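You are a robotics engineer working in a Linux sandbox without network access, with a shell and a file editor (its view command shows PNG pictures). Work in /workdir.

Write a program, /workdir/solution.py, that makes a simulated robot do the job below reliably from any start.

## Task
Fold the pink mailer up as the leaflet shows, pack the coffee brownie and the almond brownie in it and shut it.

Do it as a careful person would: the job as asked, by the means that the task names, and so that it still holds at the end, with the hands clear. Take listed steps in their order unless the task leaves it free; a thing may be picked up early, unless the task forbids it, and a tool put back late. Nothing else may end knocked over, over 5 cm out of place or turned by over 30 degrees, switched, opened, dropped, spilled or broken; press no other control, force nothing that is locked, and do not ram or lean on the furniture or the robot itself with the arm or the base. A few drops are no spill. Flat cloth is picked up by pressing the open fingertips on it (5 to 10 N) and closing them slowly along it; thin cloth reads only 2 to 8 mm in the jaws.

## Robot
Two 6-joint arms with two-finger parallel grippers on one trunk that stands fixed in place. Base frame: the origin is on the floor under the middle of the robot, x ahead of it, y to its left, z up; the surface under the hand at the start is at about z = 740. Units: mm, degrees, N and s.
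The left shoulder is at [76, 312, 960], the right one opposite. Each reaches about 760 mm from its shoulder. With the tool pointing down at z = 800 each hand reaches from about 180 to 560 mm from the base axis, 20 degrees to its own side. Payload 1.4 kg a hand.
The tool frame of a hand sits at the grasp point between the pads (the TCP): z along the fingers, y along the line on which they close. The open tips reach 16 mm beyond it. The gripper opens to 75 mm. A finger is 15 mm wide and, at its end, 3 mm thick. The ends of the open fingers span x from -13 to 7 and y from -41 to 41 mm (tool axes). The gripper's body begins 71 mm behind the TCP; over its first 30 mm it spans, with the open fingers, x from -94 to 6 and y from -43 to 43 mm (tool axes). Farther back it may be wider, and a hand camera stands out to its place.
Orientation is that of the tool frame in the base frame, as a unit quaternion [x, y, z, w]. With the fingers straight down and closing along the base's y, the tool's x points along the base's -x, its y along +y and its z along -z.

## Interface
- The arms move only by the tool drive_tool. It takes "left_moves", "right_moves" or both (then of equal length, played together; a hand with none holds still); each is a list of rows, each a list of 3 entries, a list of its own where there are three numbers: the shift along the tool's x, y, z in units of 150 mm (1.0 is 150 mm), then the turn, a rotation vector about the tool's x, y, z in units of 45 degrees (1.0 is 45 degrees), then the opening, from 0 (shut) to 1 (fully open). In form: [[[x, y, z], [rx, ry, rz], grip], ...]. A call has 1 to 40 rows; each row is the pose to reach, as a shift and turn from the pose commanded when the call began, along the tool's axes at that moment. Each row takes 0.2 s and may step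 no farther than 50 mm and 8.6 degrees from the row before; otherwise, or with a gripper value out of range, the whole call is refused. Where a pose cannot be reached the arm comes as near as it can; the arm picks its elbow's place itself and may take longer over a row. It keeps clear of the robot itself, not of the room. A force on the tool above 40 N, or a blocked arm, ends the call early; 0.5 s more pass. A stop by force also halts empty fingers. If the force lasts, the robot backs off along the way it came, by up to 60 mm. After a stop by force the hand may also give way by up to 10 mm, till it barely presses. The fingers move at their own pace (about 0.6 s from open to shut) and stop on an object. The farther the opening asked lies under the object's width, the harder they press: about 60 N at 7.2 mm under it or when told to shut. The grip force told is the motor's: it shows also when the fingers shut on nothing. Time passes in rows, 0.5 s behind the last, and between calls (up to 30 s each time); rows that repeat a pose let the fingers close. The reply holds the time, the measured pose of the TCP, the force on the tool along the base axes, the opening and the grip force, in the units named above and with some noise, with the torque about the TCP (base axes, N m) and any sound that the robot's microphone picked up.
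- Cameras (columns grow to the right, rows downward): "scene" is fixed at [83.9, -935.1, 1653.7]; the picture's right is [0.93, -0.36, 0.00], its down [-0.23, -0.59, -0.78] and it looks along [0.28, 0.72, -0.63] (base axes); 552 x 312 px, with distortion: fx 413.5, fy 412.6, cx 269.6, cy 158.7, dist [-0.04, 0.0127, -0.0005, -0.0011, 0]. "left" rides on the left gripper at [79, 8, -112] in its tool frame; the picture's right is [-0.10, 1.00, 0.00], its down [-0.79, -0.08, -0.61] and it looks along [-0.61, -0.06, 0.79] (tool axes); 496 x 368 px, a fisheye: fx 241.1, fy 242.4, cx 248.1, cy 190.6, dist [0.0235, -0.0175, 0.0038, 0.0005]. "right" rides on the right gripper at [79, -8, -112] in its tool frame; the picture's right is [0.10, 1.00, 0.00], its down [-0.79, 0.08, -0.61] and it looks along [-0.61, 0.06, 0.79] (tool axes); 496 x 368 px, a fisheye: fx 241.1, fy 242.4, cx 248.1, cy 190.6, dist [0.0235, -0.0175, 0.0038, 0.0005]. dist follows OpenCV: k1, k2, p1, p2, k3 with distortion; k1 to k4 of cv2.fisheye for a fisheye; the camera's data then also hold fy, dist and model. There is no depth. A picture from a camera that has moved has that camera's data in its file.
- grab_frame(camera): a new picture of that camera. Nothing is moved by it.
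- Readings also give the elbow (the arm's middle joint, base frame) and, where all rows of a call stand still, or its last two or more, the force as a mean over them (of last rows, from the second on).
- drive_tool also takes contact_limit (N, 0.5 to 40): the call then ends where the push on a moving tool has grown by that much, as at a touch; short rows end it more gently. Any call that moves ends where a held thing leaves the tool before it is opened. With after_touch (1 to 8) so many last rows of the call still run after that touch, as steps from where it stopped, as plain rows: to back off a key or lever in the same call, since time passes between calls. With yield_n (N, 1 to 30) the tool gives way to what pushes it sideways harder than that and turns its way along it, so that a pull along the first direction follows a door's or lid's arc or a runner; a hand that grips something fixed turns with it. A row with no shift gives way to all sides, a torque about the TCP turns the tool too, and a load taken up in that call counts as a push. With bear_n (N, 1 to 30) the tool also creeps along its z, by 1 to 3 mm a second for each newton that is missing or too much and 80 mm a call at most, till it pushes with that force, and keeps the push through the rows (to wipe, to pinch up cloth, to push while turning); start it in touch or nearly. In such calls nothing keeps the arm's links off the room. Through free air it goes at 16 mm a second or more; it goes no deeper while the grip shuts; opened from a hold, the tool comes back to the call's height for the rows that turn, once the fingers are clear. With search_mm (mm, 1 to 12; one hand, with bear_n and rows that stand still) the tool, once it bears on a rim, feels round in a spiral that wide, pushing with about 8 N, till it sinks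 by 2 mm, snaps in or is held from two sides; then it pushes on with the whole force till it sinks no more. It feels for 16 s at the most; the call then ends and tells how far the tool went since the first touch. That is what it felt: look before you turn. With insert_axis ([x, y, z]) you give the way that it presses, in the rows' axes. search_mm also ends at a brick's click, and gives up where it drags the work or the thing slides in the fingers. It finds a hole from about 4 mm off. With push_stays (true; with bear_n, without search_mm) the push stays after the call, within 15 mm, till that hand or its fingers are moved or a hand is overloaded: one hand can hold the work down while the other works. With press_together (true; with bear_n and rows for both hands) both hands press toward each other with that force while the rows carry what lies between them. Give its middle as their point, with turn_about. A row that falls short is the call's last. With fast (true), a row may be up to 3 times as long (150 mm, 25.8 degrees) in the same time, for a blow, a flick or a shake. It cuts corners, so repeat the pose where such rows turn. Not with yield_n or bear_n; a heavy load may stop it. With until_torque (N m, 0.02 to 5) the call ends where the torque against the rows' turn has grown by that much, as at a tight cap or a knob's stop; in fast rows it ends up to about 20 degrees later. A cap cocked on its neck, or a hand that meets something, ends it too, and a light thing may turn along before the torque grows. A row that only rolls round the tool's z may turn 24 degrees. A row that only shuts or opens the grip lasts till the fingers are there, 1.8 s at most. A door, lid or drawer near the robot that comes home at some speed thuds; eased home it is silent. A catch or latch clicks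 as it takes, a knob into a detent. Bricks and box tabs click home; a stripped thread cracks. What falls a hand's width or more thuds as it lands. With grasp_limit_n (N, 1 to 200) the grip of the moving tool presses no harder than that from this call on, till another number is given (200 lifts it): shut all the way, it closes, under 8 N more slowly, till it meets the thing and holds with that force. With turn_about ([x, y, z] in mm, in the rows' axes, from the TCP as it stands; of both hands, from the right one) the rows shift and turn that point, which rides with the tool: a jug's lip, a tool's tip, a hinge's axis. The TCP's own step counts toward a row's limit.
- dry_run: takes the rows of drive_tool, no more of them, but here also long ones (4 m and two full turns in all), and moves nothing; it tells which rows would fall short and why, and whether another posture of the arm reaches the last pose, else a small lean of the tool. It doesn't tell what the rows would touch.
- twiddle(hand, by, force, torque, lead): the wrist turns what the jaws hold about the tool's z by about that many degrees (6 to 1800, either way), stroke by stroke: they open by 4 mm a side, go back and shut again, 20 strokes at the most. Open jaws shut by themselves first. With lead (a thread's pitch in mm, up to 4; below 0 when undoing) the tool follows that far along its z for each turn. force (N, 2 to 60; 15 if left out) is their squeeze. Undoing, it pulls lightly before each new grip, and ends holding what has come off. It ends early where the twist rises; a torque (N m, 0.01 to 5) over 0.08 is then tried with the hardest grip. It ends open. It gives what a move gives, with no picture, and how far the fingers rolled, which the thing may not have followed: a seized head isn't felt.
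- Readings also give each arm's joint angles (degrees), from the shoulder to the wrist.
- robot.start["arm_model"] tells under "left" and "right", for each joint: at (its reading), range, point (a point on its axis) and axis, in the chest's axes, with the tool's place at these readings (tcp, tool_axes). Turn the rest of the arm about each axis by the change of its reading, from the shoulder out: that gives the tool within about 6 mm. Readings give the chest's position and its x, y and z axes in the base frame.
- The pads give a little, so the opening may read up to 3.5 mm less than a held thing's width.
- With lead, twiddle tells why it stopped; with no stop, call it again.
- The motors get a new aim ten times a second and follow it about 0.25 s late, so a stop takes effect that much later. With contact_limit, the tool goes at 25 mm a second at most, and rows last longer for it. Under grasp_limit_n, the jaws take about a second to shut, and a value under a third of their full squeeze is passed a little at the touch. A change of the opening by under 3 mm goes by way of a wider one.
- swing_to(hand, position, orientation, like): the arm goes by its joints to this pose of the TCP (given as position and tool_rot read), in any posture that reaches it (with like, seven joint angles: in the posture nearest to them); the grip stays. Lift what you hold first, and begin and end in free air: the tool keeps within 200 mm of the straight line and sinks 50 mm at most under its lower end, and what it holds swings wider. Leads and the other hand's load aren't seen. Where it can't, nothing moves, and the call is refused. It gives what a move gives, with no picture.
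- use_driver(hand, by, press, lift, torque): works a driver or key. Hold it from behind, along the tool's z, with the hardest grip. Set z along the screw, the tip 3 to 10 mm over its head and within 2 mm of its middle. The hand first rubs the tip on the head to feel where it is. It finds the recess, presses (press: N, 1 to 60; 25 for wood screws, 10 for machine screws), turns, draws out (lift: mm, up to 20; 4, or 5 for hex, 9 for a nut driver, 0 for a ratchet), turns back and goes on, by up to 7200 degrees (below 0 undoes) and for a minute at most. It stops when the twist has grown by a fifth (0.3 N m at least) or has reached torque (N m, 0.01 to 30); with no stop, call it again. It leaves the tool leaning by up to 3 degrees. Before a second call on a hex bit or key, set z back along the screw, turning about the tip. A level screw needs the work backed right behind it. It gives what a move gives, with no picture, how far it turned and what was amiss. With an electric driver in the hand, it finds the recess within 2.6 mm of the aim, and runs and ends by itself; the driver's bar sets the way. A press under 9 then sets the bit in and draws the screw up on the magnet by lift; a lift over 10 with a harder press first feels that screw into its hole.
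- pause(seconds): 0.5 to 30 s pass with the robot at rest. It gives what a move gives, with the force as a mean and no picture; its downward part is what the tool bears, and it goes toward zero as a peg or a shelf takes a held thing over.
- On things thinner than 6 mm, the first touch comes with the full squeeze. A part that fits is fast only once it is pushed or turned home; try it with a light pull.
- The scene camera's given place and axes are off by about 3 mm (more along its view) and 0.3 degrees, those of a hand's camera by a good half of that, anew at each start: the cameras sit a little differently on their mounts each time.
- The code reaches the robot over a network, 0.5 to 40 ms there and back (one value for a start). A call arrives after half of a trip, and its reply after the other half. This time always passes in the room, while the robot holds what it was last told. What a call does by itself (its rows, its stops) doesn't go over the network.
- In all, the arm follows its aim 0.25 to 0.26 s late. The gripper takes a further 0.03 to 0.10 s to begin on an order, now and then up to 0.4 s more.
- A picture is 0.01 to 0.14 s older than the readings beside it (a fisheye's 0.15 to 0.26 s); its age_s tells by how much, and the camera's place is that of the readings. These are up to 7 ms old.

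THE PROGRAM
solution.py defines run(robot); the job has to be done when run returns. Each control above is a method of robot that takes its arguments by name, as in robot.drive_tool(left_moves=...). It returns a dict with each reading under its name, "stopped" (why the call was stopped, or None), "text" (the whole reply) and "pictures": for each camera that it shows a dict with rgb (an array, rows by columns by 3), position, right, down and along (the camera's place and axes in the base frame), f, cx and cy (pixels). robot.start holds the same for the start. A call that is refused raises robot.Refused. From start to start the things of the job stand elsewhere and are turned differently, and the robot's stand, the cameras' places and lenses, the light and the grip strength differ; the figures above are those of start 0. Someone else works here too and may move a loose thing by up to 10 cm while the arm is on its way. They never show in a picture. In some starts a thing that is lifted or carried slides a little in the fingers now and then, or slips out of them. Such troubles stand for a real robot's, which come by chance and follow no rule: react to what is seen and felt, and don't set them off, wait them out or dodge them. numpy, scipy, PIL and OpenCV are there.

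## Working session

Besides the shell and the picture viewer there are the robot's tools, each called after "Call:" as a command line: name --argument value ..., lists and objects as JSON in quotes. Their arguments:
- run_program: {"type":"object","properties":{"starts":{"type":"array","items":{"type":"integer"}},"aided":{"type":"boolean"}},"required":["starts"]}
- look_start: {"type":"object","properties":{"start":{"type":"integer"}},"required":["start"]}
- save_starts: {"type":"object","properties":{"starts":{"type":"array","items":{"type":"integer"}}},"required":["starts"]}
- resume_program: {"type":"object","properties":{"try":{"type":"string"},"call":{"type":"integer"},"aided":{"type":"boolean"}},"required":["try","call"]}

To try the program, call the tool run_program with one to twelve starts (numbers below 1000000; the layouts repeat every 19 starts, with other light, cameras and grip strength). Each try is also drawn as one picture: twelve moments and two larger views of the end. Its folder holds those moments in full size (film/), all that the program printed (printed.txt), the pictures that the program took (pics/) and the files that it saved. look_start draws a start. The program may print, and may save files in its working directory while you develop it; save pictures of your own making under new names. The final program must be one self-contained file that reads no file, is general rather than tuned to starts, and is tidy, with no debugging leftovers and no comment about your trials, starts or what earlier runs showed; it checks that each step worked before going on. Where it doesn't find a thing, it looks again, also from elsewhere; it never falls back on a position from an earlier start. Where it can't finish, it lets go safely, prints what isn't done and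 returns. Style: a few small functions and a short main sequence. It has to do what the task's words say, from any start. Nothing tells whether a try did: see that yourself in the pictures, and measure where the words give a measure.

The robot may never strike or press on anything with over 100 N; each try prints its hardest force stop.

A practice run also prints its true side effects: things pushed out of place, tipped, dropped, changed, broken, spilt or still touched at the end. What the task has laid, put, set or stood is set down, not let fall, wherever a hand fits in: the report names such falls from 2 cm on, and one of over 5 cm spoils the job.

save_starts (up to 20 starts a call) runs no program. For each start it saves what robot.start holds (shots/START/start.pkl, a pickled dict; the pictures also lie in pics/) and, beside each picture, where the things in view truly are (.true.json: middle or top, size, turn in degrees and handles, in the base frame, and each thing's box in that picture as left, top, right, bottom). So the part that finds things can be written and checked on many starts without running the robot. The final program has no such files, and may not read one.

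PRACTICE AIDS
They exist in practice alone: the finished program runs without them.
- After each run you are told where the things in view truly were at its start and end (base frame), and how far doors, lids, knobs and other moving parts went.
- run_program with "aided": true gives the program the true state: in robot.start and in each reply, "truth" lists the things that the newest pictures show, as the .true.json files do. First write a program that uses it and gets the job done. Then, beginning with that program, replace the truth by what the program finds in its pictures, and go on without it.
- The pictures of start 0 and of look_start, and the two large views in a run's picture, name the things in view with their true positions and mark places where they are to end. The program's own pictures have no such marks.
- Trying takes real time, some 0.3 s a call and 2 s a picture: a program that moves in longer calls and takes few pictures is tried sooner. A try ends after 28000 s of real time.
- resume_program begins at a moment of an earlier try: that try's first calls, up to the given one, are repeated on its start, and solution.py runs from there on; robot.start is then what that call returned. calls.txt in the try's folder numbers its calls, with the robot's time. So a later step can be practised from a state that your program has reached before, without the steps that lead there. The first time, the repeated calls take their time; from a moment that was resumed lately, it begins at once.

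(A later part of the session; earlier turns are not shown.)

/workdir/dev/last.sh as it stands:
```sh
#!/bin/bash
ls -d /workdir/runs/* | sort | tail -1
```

```bash
cd /workdir; cat $(dev/last.sh)/log.txt | sed 's/ tilt 0//; s/ g0.0\/[0-9]*N//g' | cut -c1-260
```

```text
#51 squeezed:  | l tip[-167.2   -4.5    0.4] off[-2.6  0.3 -0.6] F[  0.5  -0.1 -17.9] g58.8/19N
#53 roll 45: Liw=46 box[383.0, -29.0, 742.0] -90.0 | l tip[-168.2   -4.5    0.5] off[ 3.  -0.7 -0.4] F[ -0.7   0.3 -18.2] g56.8/6N
#57 opened: Liw=14 Lwt=-1 box[383.0, -30.0, 742.0] -90.0 | l tip[-150.5  -13.    38.3] off[-1.4  3.1 -1.2] F[ 0.4 -0.6  0.9] g71.7/0N
  located 383.4 -30.2 -89.5 Liw=14 Lwt=-1 box[383.0, -30.0, 742.0] -90.0
#65 squeezed:  | l tip[-259.1  -20.6  139.5] off[-0.9 -0.3 -0.4] F[0.2 0.  0.2] g71.7/0N | r tip[167.   -4.4   0.5] off[ 2.5  0.2 -0.8] F[ -0.5  -0.1 -17.8] g61.5/16N
#67 roll 45: Liw=15 Lwt=-1 Riw=46 Rwt=1 box[383.0, -33.0, 742.0] -89.0 | l tip[-259.2  -20.8  139.6] off[-1.  -0.5 -0.3] F[0.2 0.1 0.2] g71.7/0N | r tip[167.8  -4.9   0. ] off[-1.7 -0.1 -1. ] F[  0.3   0.1 -17.8] g56.6/7N
  #68 STOPPED stopped in row 5 (right hand): the held thing left the tool; the commanded pose is now the measured one
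#71 opened: Liw=15 Lwt=-1 Riw=16 box[383.0, -33.0, 742.0] -89.0 | l tip[-259.8  -20.3  139.6] off[-0.1  0.   0. ] F[ 0. -0. -0.] g71.7/0N | r tip[139.7 -12.1  35. ] off[-2.1  3.5 -1.6] F[ 0.  -0.5  0.7] g72.4/0N
  located 383.2 -33.2 -89.3 Liw=15 Lwt=-1 Riw=16 box[383.0, -33.0, 742.0] -89.0
#78 squeezed:  | l tip[-262.8  -19.4  139.5] off[ 0.  -0.2 -0.1] F[-0.   0.   0.1] g71.7/0N | r tip[117.6  55.8   0.2] off[-0.3 -2.  -1.1] F[  0.1   0.3 -17.6] g59.5/16N
#80 roll 58: B=58 Liw=15 Lwt=-1 Rbe=4 Riw=16 box[384.0, -33.0, 742.0] -89.0 | l tip[-262.8  -19.4  139.5] off[ 0.  -0.2 -0.1] F[-0.   0.   0.1] g71.7/0N | r tip[122.1  59.3  -3.5] off[ 1.7 -6.2 -4.3] F[  0.2   2.7 -19.2] g54.9/17N
#84 opened: B=21 Liw=15 Lwt=-1 Riw=16 box[384.0, -33.0, 742.0] -89.0 | l tip[-262.8  -19.4  139.5] off[ 0.  -0.2 -0.1] F[-0.   0.   0.1] g71.7/0N | r tip[116.1  49.   41.9] off[-1.9  4.2  0.5] F[ 0.1 -0.7  0.5] g64.1/0N
  located 384.4 -33.4 -89.3 B=21 Liw=15 Lwt=-1 Riw=16 box[384.0, -33.0, 742.0] -89.0
#96 back top: B=86 Lwt=-1 Rbe=6 Riw=16 RLw=1 box[384.0, -33.0, 742.0] -89.0 | l tip[-18.6 -27.9   1.8] off[-3.5 -0.1  0.3] F[  0.7   0.1 -18.8] g51.9/0N | r tip[82.7 70.2 53.5] off[8.7 7.4 3.5] F[-4.2 -4.4 -0.9]
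#99 back free: B=35 Lwt=-1 Rbe=1 Riw=16 RLw=1 box[384.0, -34.0, 741.0] -89.0 | l tip[ -5.7 -21.7  67.8] off[8.6 6.4 6.1] F[-0.8 -0.4 -1.1] g52.0/0N | r tip[174.1 111.2 107.6] off[ 5.2 -0.6  5.8] F[-2.6  1.4 -1.6]
  located 384.4 -33.6 -89.3 B=35 Lwt=-1 Rbe=1 Riw=16 RLw=1 box[384.0, -34.0, 741.0] -89.0
== checkpoint start call 100 t=193.0
#105 dragged: B=33 Liw=15 Rbe=1 Riw=16 Rwt=1 box[401.0, -14.0, 741.0] -90.0 | l tip[-158.    18.3    0.8] off[ 6.2  0.  -0.4] F[-3.1  1.5 -6.2] | r tip[111.8   5.4   1.2] off[ 13.1 -10.3  -0.4] F[-4.4  2.3 -8.4]
  located 401.4 -12.9 -90.4 B=33 Liw=15 Rbe=1 Riw=16 RLw=1 Rwt=1 box[401.0, -13.0, 742.0] -90.0
== checkpoint drag call 107 t=205.8
#118 back top: B=110 Lid=1 Rbe=6 Riw=16 RLw=1 Rwt=1 box[402.0, -13.0, 742.0] -90.0 | l tip[ -0.7 -50.8  -0.2] off[-5.6 -0.7 -1.7] F[  0.7  -0.1 -17.9] | r tip[56.2 51.5 26.2] off[11.4 33.8 -5.9] F[-2.  -8.1 -2.4]
#121 back free: B=54 Rbe=8 Riw=16 RLw=1 Rwt=1 box[400.0, -14.0, 741.0] -91.0 | l tip[ 12.6 -43.5  69.9] off[6.9 6.8 8.1] F[-0.4 -0.4 -1.5] | r tip[169.4  84.2 106.3] off[ 4.3 -1.4 -6.9] F[-1.6  0.8  0.8]
  located 400.2 -14.0 -91.1 B=54 Rbe=8 Riw=16 RLw=1 Rwt=1 box[400.0, -14.0, 741.0] -91.0
== checkpoint back call 122 t=238.7
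#130 squeezed:  | l tip[-200.   -20.4  135.2] off[-0.4 -0.5 -4.7] F[0.  0.2 2.3] | r tip[ 68.8 -62.1  -4.2] off[ 9.  -5.3 -5.5] F[ -0.7  -0.3 -16.1] g61.0/16N
#132 roll 41: B=51 F=43 Liw=15 Rbe=8 Riw=16 Rwt=1 box[403.0, -12.0, 741.0] -92.0 | l tip[-199.8  -20.1  135.7] off[-0.3 -0.1 -4.2] F[0.  0.1 2. ] | r tip[ 63.9 -60.    1.3] off[5.9 4.5 0.2] F[ -1.4  -1.2 -18.8] g58.7/18N
#136 opened: B=51 F=15 Liw=15 Rbe=8 Riw=16 Rwt=1 box[403.0, -12.0, 741.0] -91.0 | l tip[-199.7  -19.8  136.5] off[-0.2  0.2 -3.4] F[0.  0.1 1.6] | r tip[ 75.6 -38.6  33. ] off[-0.9  3.3 -4.2] F[ 0.4 -0.3  2.1] g71.6/0N
  located 403.4 -11.8 -91.1 B=51 F=15 Liw=15 Rbe=8 Riw=16 Rwt=1 box[403.0, -12.0, 741.0] -91.0
== checkpoint front0 call 137 t=272.5
  #138 STOPPED stopped in row 11 (right hand): the force on the tool passed its limit at 40 N (the readings are from after th
  #138 t=275.5 ["right hand out of reach, approached as far as the arm can: row 10 (row 10: the arm would meet the robot's body; short by 16.0 mm and 0.0 degrees)"]
#145 front (4, 57, 22): B=51 F=15 Liw=15 Rbe=8 box[404.0, -13.0, 741.0] -91.0 | l tip[-45.5  15.9   1.2] off[-3.5 -1.9 -0.2] F[  0.8   0.4 -18.8] g29.9/0N | r tip[  82.4 -146.7    7.1] off[ 18.5 -28.2   3.2] F[ -3.4  17.7 -24.4] g40.6/1N
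#147 front (16, 51, 24): B=51 F=15 Liw=15 Rbe=8 box[404.0, -13.0, 741.0] -91.0 | l tip[-45.5  16.    1.3] off[-3.5 -1.9 -0.1] F[  0.8   0.4 -18.9] g29.9/0N | r tip[  79.6 -145.6   10.1] off[ 16.5 -34.3  -3.8] F[ -2.5  18.  -19.7] g41.0/3N
#149 front (30, 48, 26): B=51 F=15 Liw=15 Rwt=1 box[404.0, -13.0, 741.0] -91.0 | l tip[-45.6  15.7   1.4] off[-3.5 -2.2  0. ] F[  0.9   0.4 -19. ] g29.9/0N | r tip[ 59.7 -94.8  33. ] off[-4.2  8.2  9. ] F[-0.3  1.3 -3.2] g40.5/0N
#151 front (50, 46, 25): B=51 F=18 Liw=15 Rwt=1 box[404.0, -13.0, 741.0] -91.0 | l tip[-45.5  15.7   1.4] off[-3.4 -2.2  0. ] F[  0.8   0.4 -19. ] g29.9/0N | r tip[ 67.9 -86.1  35. ] off[ 3.5  4.8 -0.4] F[-0.2 -1.5  4.4] g40.5/0N
#153 front (70, 46, 18): B=51 F=34 Liw=16 Rwt=1 box[404.0, -13.0, 741.0] -91.0 | l tip[-45.5  15.8   1.4] off[-3.4 -2.1  0. ] F[  0.8   0.4 -19. ] g29.9/0N | r tip[ 64.6 -74.   41.5] off[ 0.8  3.1 -1.9] F[0.7 0.5 4.9] g40.6/2N
#155 front (90, 46, 8): B=51 F=42 Liw=16 Riw=16 Rwt=1 box[406.0, -14.0, 741.0] -90.0 | l tip[-44.7  17.    1.3] off[-2.6 -0.9 -0.1] F[  0.6   0.2 -18.5] g29.9/0N | r tip[ 66.9 -63.7  40.9] off[ 3.  -2.4 -5.4] F[0.7 2.8 3.6] g40.6/2N
#157 front (115, 48, 5): B=50 F=38 Liw=16 Low=1 box[412.0, -15.0, 741.0] -87.0 | l tip[-43.7  19.3   1.6] off[-1.6  1.4  0.2] F[  0.4  -0.2 -18.2] g29.8/0N | r tip[ 72.5 -56.8  32.1] off[  8.5 -15.7 -11.4] F[0.1 4.9 1.1] g40.8/3N
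#159 front (144, 50, 5): B=50 F=21 Liw=16 Low=1 box[416.0, -15.0, 741.0] -85.0 | l tip[-44.   21.5   1.2] off[-1.9  3.6 -0.2] F[  0.3  -0.5 -17.7] g29.8/0N | r tip[ 76.2 -59.   10.2] off[ 12.3 -38.1 -19.2] F[-0.2  6.7 -2.2] g41.0/3N
#161 front top: B=50 F=21 Liw=16 Low=1 box[417.0, -15.0, 741.0] -85.0 | l tip[-44.   21.5   1.2] off[-1.9  3.6 -0.2] F[  0.3  -0.5 -17.7] g29.8/0N | r tip[ 76.2 -58.8  10.3] off[ 12.3 -37.9 -19.2] F[-0.2  6.7 -2.2] g41.0/4N
#164 front free: B=50 F=19 Liw=16 Rbe=8 box[416.0, -16.0, 741.0] -85.0 | l tip[-34.6  23.1  88. ] off[6.6 5.3 6.4] F[-0.6 -0.2 -1.2] g29.9/0N | r tip[ 63.9 -81.6 124.2] off[-1.2  2.6  1.2] F[ 0.2 -0.6  0.3] g40.5/0N
  located 416.2 -15.6 -84.9 B=50 F=19 Liw=16 Rbe=8 box[416.0, -16.0, 741.0] -85.0
== checkpoint front call 165 t=306.3
#174 ear 0: B=50 F=19 Liw=16 Lwt=1 Rbe=13 Riw=16 RLw=1 box[416.0, -15.0, 742.0] -85.0 | l tip[-138.1  -11.6    0.9] off[ 1.4  1.  -0.6] F[ -0.2  -0.1 -17.5] g55.1/0N | r tip[144.9  73.3  15. ] off[ 7.3  3.5 -1.5] F[-1.7 -0.3 -0.3]
#176 ear 40: F=19 Liw=16 Lwt=1 Rbe=34 Riw=16 RLw=1 box[416.0, -15.0, 742.0] -85.0 | l tip[-138.1  -11.6    0.9] off[ 1.4  0.9 -0.6] F[ -0.2  -0.1 -17.5] g55.1/0N | r tip[140.4  35.6  21.2] off[ 4.1 -5.7 -2.1] F[-1.9  0.6 -0.3]
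#178 ear 80: B=51 Liw=16 Lwt=1 Rbe=12 Riw=16 RLw=1 box[416.0, -15.0, 742.0] -85.0 | l tip[-138.   -11.6    0.9] off[ 1.5  1.  -0.6] F[ -0.3  -0.1 -17.5] g55.1/0N | r tip[100.5  16.3  30.4] off[-7.3 -6.   2.8] F[ 0.   0.7 -0.6]
#180 ear 120: B=51 Liw=16 Lwt=1 Rbe=12 Riw=16 RLw=1 box[416.0, -15.0, 742.0] -85.0 | l tip[-138.   -11.6    0.9] off[ 1.5  1.  -0.6] F[ -0.3  -0.1 -17.5] g55.1/0N | r tip[67.1 25.3 35.1] off[-9.1  0.9  8. ] F[-0.3  1.4 -1.6]
#182 ear 160: B=51 F=19 Liw=16 Lwt=1 Rbe=12 RLw=1 box[416.0, -15.0, 742.0] -85.0 | l tip[-138.   -11.6    0.9] off[ 1.5  1.  -0.6] F[ -0.3  -0.1 -17.5] g55.1/0N | r tip[49.2 55.1 34.7] off[-3.9  9.1 12. ] F[-1.4  3.  -3.2]
#184 back ear top: B=51 F=19 Liw=16 Lwt=1 Rbe=12 RLw=1 box[416.0, -15.0, 742.0] -85.0 | l tip[-138.   -11.6    0.9] off[ 1.5  1.  -0.6] F[ -0.3  -0.1 -17.5] g55.1/0N | r tip[49.6 56.  35.2] off[-3.6 10.  12.5] F[-1.5  2.8 -3.2]
#186 back ear free: B=51 F=19 Liw=16 Lwt=1 Rbe=12 Riw=16 RLw=1 box[416.0, -15.0, 742.0] -85.0 | l tip[-137.9  -11.6    0.9] off[ 1.6  0.9 -0.6] F[ -0.3  -0.1 -17.5] g55.1/0N | r tip[165.5  29.7 110.1] off[6.  1.2 4.7] F[-2.8  0.9 -2.5]
#191 ear 0: B=51 F=14 Liw=16 Lwt=1 Rbe=12 Rfe=-1 Riw=16 box[416.0, -15.0, 742.0] -85.0 | l tip[-137.9  -11.7    0.9] off[ 1.6  0.8 -0.6] F[ -0.3  -0.1 -17.5] g55.1/0N | r tip[139.6 -70.2  16.7] off[0.4 0.6 0.3] F[-0.3  0.1 -0.3]
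#193 ear 40: B=51 F=14 Liw=16 Lwt=1 Rbe=12 Rfe=-1 Riw=16 box[416.0, -15.0, 742.0] -85.0 | l tip[-137.9  -11.7    0.9] off[ 1.6  0.8 -0.6] F[ -0.3  -0.1 -17.5] g55.1/0N | r tip[132.4 -36.6  27.6] off[-3.   3.1  4.4] F[ 0.1  0.2 -0.8]
#195 ear 80: B=51 F=14 Liw=16 Lwt=1 Rbe=12 Rfe=-1 Riw=16 box[416.0, -15.0, 742.0] -85.0 | l tip[-137.9  -11.7    0.9] off[ 1.6  0.8 -0.6] F[ -0.3  -0.1 -17.5] g55.1/0N | r tip[102.8 -22.5  31.1] off[-4.9 -0.3  3.5] F[-0.   0.2 -0.3]
#197 ear 120: B=51 F=14 Liw=16 Lwt=1 Rbe=12 Rfe=-1 Riw=16 box[416.0, -15.0, 742.0] -85.0 | l tip[-137.9  -11.7    0.9] off[ 1.6  0.8 -0.6] F[ -0.3  -0.1 -17.5] g55.1/0N | r tip[ 70.5 -29.3  31.5] off[-5.4 -4.9  4.4] F[-0.5 -0.1 -1. ]
#199 ear 160: B=51 F=14 Liw=16 Lwt=1 Rbe=12 Rfe=-1 Riw=16 box[416.0, -15.0, 742.0] -85.0 | l tip[-137.8  -11.7    0.9] off[ 1.7  0.8 -0.6] F[ -0.3  -0.1 -17.5] g55.1/0N | r tip[ 50.6 -60.3  22.3] off[ -2.7 -14.6   0.3] F[-0.2 -0.1 -0.7]
#201 front ear top: B=51 F=14 Liw=16 Lwt=1 Rbe=12 Rfe=-1 Riw=16 box[416.0, -15.0, 742.0] -85.0 | l tip[-137.8  -11.7    0.9] off[ 1.7  0.8 -0.6] F[ -0.3  -0.1 -17.5] g55.1/0N | r tip[ 50.5 -59.8  22.3] off[ -2.8 -14.2   0.4] F[-0.1 -0.2 -0.7]
#203 front ear free: B=51 F=14 Liw=16 Lwt=1 Rbe=12 Rfe=-1 Riw=16 box[416.0, -15.0, 742.0] -85.0 | l tip[-137.8  -11.7    0.9] off[ 1.7  0.8 -0.6] F[ -0.3  -0.1 -17.5] g55.1/0N | r tip[160.  -23.3 109.3] off[0.1 6.3 3.5] F[-0.4 -1.  -1.1]
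  located 416.3 -15.0 -84.9 Liw=16 Lwt=1 Rbe=12 Rfe=-1 Riw=16 RLw=1 box[416.0, -15.0, 742.0] -85.0
== checkpoint earsR call 205 t=354.1
#213 ear 0: B=38 F=14 Lbe=-2 Liw=16 Lwt=1 Rbe=12 Riw=16 Rwt=1 box[417.0, -15.0, 742.0] -85.0 | l tip[-140.7   73.5   15.3] off[ 0.2  3.1 -1.1] F[-0.4 -0.5  0.6] | r tip[141.3 -11.6   0.7] off[ 1.3  0.3 -0.8] F[ -0.2  -0.1 -17.5] g55.1/0N
#215 ear 40: B=38 Lbe=-2 Liw=16 Lwt=1 Rbe=12 Riw=16 Rwt=1 box[417.0, -15.0, 742.0] -85.0 | l tip[-130.3   39.4   24.2] off[ 2.9 -1.1  0.9] F[-0.5 -0.5  0.4] | r tip[141.3 -11.6   0.7] off[ 1.3  0.3 -0.8] F[ -0.2  -0.1 -17.5] g55.1/0N
#217 ear 80: B=38 Lbe=-2 Liw=16 Lwt=1 Rbe=12 Riw=16 Rwt=1 box[417.0, -15.0, 742.0] -85.0 | l tip[-102.2   23.6   33. ] off[5.5 1.3 5.5] F[ 0.5 -0.1 -0.8] | r tip[141.3 -11.6   0.7] off[ 1.3  0.3 -0.8] F[ -0.2  -0.1 -17.5] g55.1/0N
#219 ear 120: B=38 F=14 Lbe=-2 Liw=16 Lwt=1 Rbe=12 Riw=16 Rwt=1 box[417.0, -15.0, 742.0] -85.0 | l tip[-67.3  31.8  38.2] off[ 8.8  7.5 11.1] F[ 0.6  0.5 -1.2] | r tip[141.3 -11.6   0.7] off[ 1.3  0.3 -0.8] F[ -0.2  -0.1 -17.5] g55.1/0N
#221 ear 160: B=38 F=14 Lbe=-2 Lwt=1 Rbe=12 Riw=16 Rwt=1 box[417.0, -15.0, 742.0] -85.0 | l tip[-51.1  56.7  29.4] off[ 2.  10.8  7. ] F[-0.4 -0.5  1.1] | r tip[141.3 -11.6   0.7] off[ 1.3  0.3 -0.8] F[ -0.2  -0.1 -17.5] g55.1/0N
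#223 back ear top: B=38 F=14 Lbe=-2 Lwt=1 Rbe=12 Riw=16 Rwt=1 box[417.0, -15.0, 742.0] -85.0 | l tip[-51.4  57.1  29.4] off[ 1.6 11.2  7. ] F[-0.4 -0.7  1.2] | r tip[141.3 -11.6   0.7] off[ 1.3  0.3 -0.8] F[ -0.2  -0.1 -17.5] g55.1/0N
#225 back ear free: F=14 Lbe=-2 Liw=16 Lwt=1 Rbe=12 Riw=16 Rwt=1 box[417.0, -15.0, 742.0] -85.0 | l tip[-159.5   34.8  109.3] off[1.2 6.1 4. ] F[-0.1 -0.8 -0.6] | r tip[141.3 -11.6   0.7] off[ 1.3  0.3 -0.8] F[ -0.2  -0.1 -17.5] g55.1/0N
#229 ear 0: B=38 F=14 Lbe=-2 Lfe=-1 Liw=16 Lwt=1 Rbe=12 Riw=16 Rwt=1 box[417.0, -15.0, 742.0] -85.0 | l tip[-139.   -69.9   17.7] off[0.9 0.9 1.7] F[ 0.5  0.2 -1. ] | r tip[141.3 -11.7   0.6] off[ 1.4  0.2 -0.9] F[ -0.2  -0.1 -17.5] g55.1/0N
#231 ear 40: B=38 F=14 Lbe=-2 Lfe=-1 Liw=16 Lwt=1 Rbe=12 Riw=16 Rwt=1 box[417.0, -15.0, 742.0] -85.0 | l tip[-130.7  -37.4   25.8] off[2.5 3.  2.5] F[-0.3  0.2  0. ] | r tip[141.3 -11.6   0.6] off[ 1.4  0.3 -0.9] F[ -0.2  -0.1 -17.5] g55.1/0N
#233 ear 80: B=38 F=14 Lbe=-2 Lfe=-1 Liw=16 Lwt=1 Rbe=12 Riw=16 Rwt=1 box[417.0, -15.0, 742.0] -85.0 | l tip[-105.1  -21.7   30.6] off[ 3.9 -0.5  2.5] F[0.1 0.3 0.1] | r tip[141.3 -11.6   0.6] off[ 1.4  0.3 -0.9] F[ -0.2  -0.1 -17.5] g55.1/0N
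#235 ear 120: B=38 F=14 Lbe=-2 Lfe=-1 Liw=16 Lwt=1 Rbe=12 Riw=16 Rwt=1 box[417.0, -15.0, 742.0] -85.0 | l tip[-69.7 -29.3  29.2] off[ 6.3 -4.9  2. ] F[-0.9 -0.2  0.6] | r tip[141.3 -11.6   0.6] off[ 1.4  0.3 -0.9] F[ -0.2  -0.1 -17.5] g55.1/0N
#237 ear 160: B=38 F=14 Lbe=-2 Lfe=-1 Liw=16 Lwt=1 Rbe=12 Riw=16 Rwt=1 box[417.0, -15.0, 742.0] -85.0 | l tip[-49.9 -60.1  21.6] off[  3.4 -14.5  -0.6] F[-1.2 -0.2  0.4] | r tip[141.3 -11.6   0.6] off[ 1.4  0.3 -0.9] F[ -0.2  -0.1 -17.5] g55.1/0N
#239 front ear top: B=38 F=14 Lbe=-2 Lfe=-1 Liw=16 Lwt=1 Rbe=12 Riw=16 Rwt=1 box[417.0, -15.0, 742.0] -85.0 | l tip[-49.9 -60.   21.6] off[  3.4 -14.4  -0.6] F[-1.2 -0.2  0.4] | r tip[141.3 -11.6   0.6] off[ 1.4  0.3 -0.9] F[ -0.2  -0.1 -17.5] g55.1/0N
#241 front ear free: B=38 F=14 Lbe=-2 Lfe=-1 Liw=16 Lwt=1 Rbe=12 Riw=16 Rwt=1 box[417.0, -15.0, 742.0] -85.0 | l tip[-160.2  -24.6  110.4] off[0.8 5.  5.1] F[ 1.  -0.6 -2. ] | r tip[141.3 -11.6   0.6] off[ 1.4  0.3 -0.9] F[ -0.2  -0.1 -17.5] g55.1/0N
  located 416.9 -15.0 -85.3 B=38 Lbe=-2 Lfe=-1 Liw=16 Lwt=1 Rbe=12 Riw=16 RLw=1 Rwt=1 box[417.0, -15.0, 742.0] -85.0
== checkpoint ears call 243 t=402.6
wall 717 sim 402.6
```

```bash
cd /workdir; ls dev; wc -l dev/*.py
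```

```text
a_balls.py
a_err.py
a_fric.py
a_grip.py
a_ident.py
a_outl.py
a_views.py
bot0.py
cam.py
draw.py
dry.py
e1.py
e10.py
e11.py
e12.py
e13.py
e2.py
e3.py
e4.py
e5.py
e6.py
e7.py
e8.py
e9.py
e_ident.py
e_views.py
geo.py
harness.py
kin.py
last.sh
mk.py
mont.py
outl0.py
p1_math.py
p2_arm.py
p3_cam.py
p4_model.py
p5_see.py
p6_moves.py
p7_fold.py
rect0.py
t_arm.py
util.py
   13 dev/a_balls.py
   24 dev/a_err.py
   34 dev/a_fric.py
   13 dev/a_grip.py
   11 dev/a_ident.py
   45 dev/a_outl.py
   26 dev/a_views.py
   26 dev/bot0.py
   38 dev/cam.py
   17 dev/draw.py
   42 dev/dry.py
   28 dev/e1.py
   19 dev/e10.py
   21 dev/e11.py
   18 dev/e12.py
   25 dev/e13.py
   27 dev/e2.py
   23 dev/e3.py
   21 dev/e4.py
   22 dev/e5.py
   30 dev/e6.py
   25 dev/e7.py
   37 dev/e8.py
   40 dev/e9.py
   39 dev/e_ident.py
   18 dev/e_views.py
   52 dev/geo.py
   80 dev/harness.py
   93 dev/kin.py
    8 dev/mk.py
   18 dev/mont.py
   33 dev/outl0.py
   92 dev/p1_math.py
  303 dev/p2_arm.py
   42 dev/p3_cam.py
   70 dev/p4_model.py
   52 dev/p5_see.py
   46 dev/p6_moves.py
  144 dev/p7_fold.py
   11 dev/rect0.py
   11 dev/t_arm.py
   17 dev/util.py
 1754 total
```

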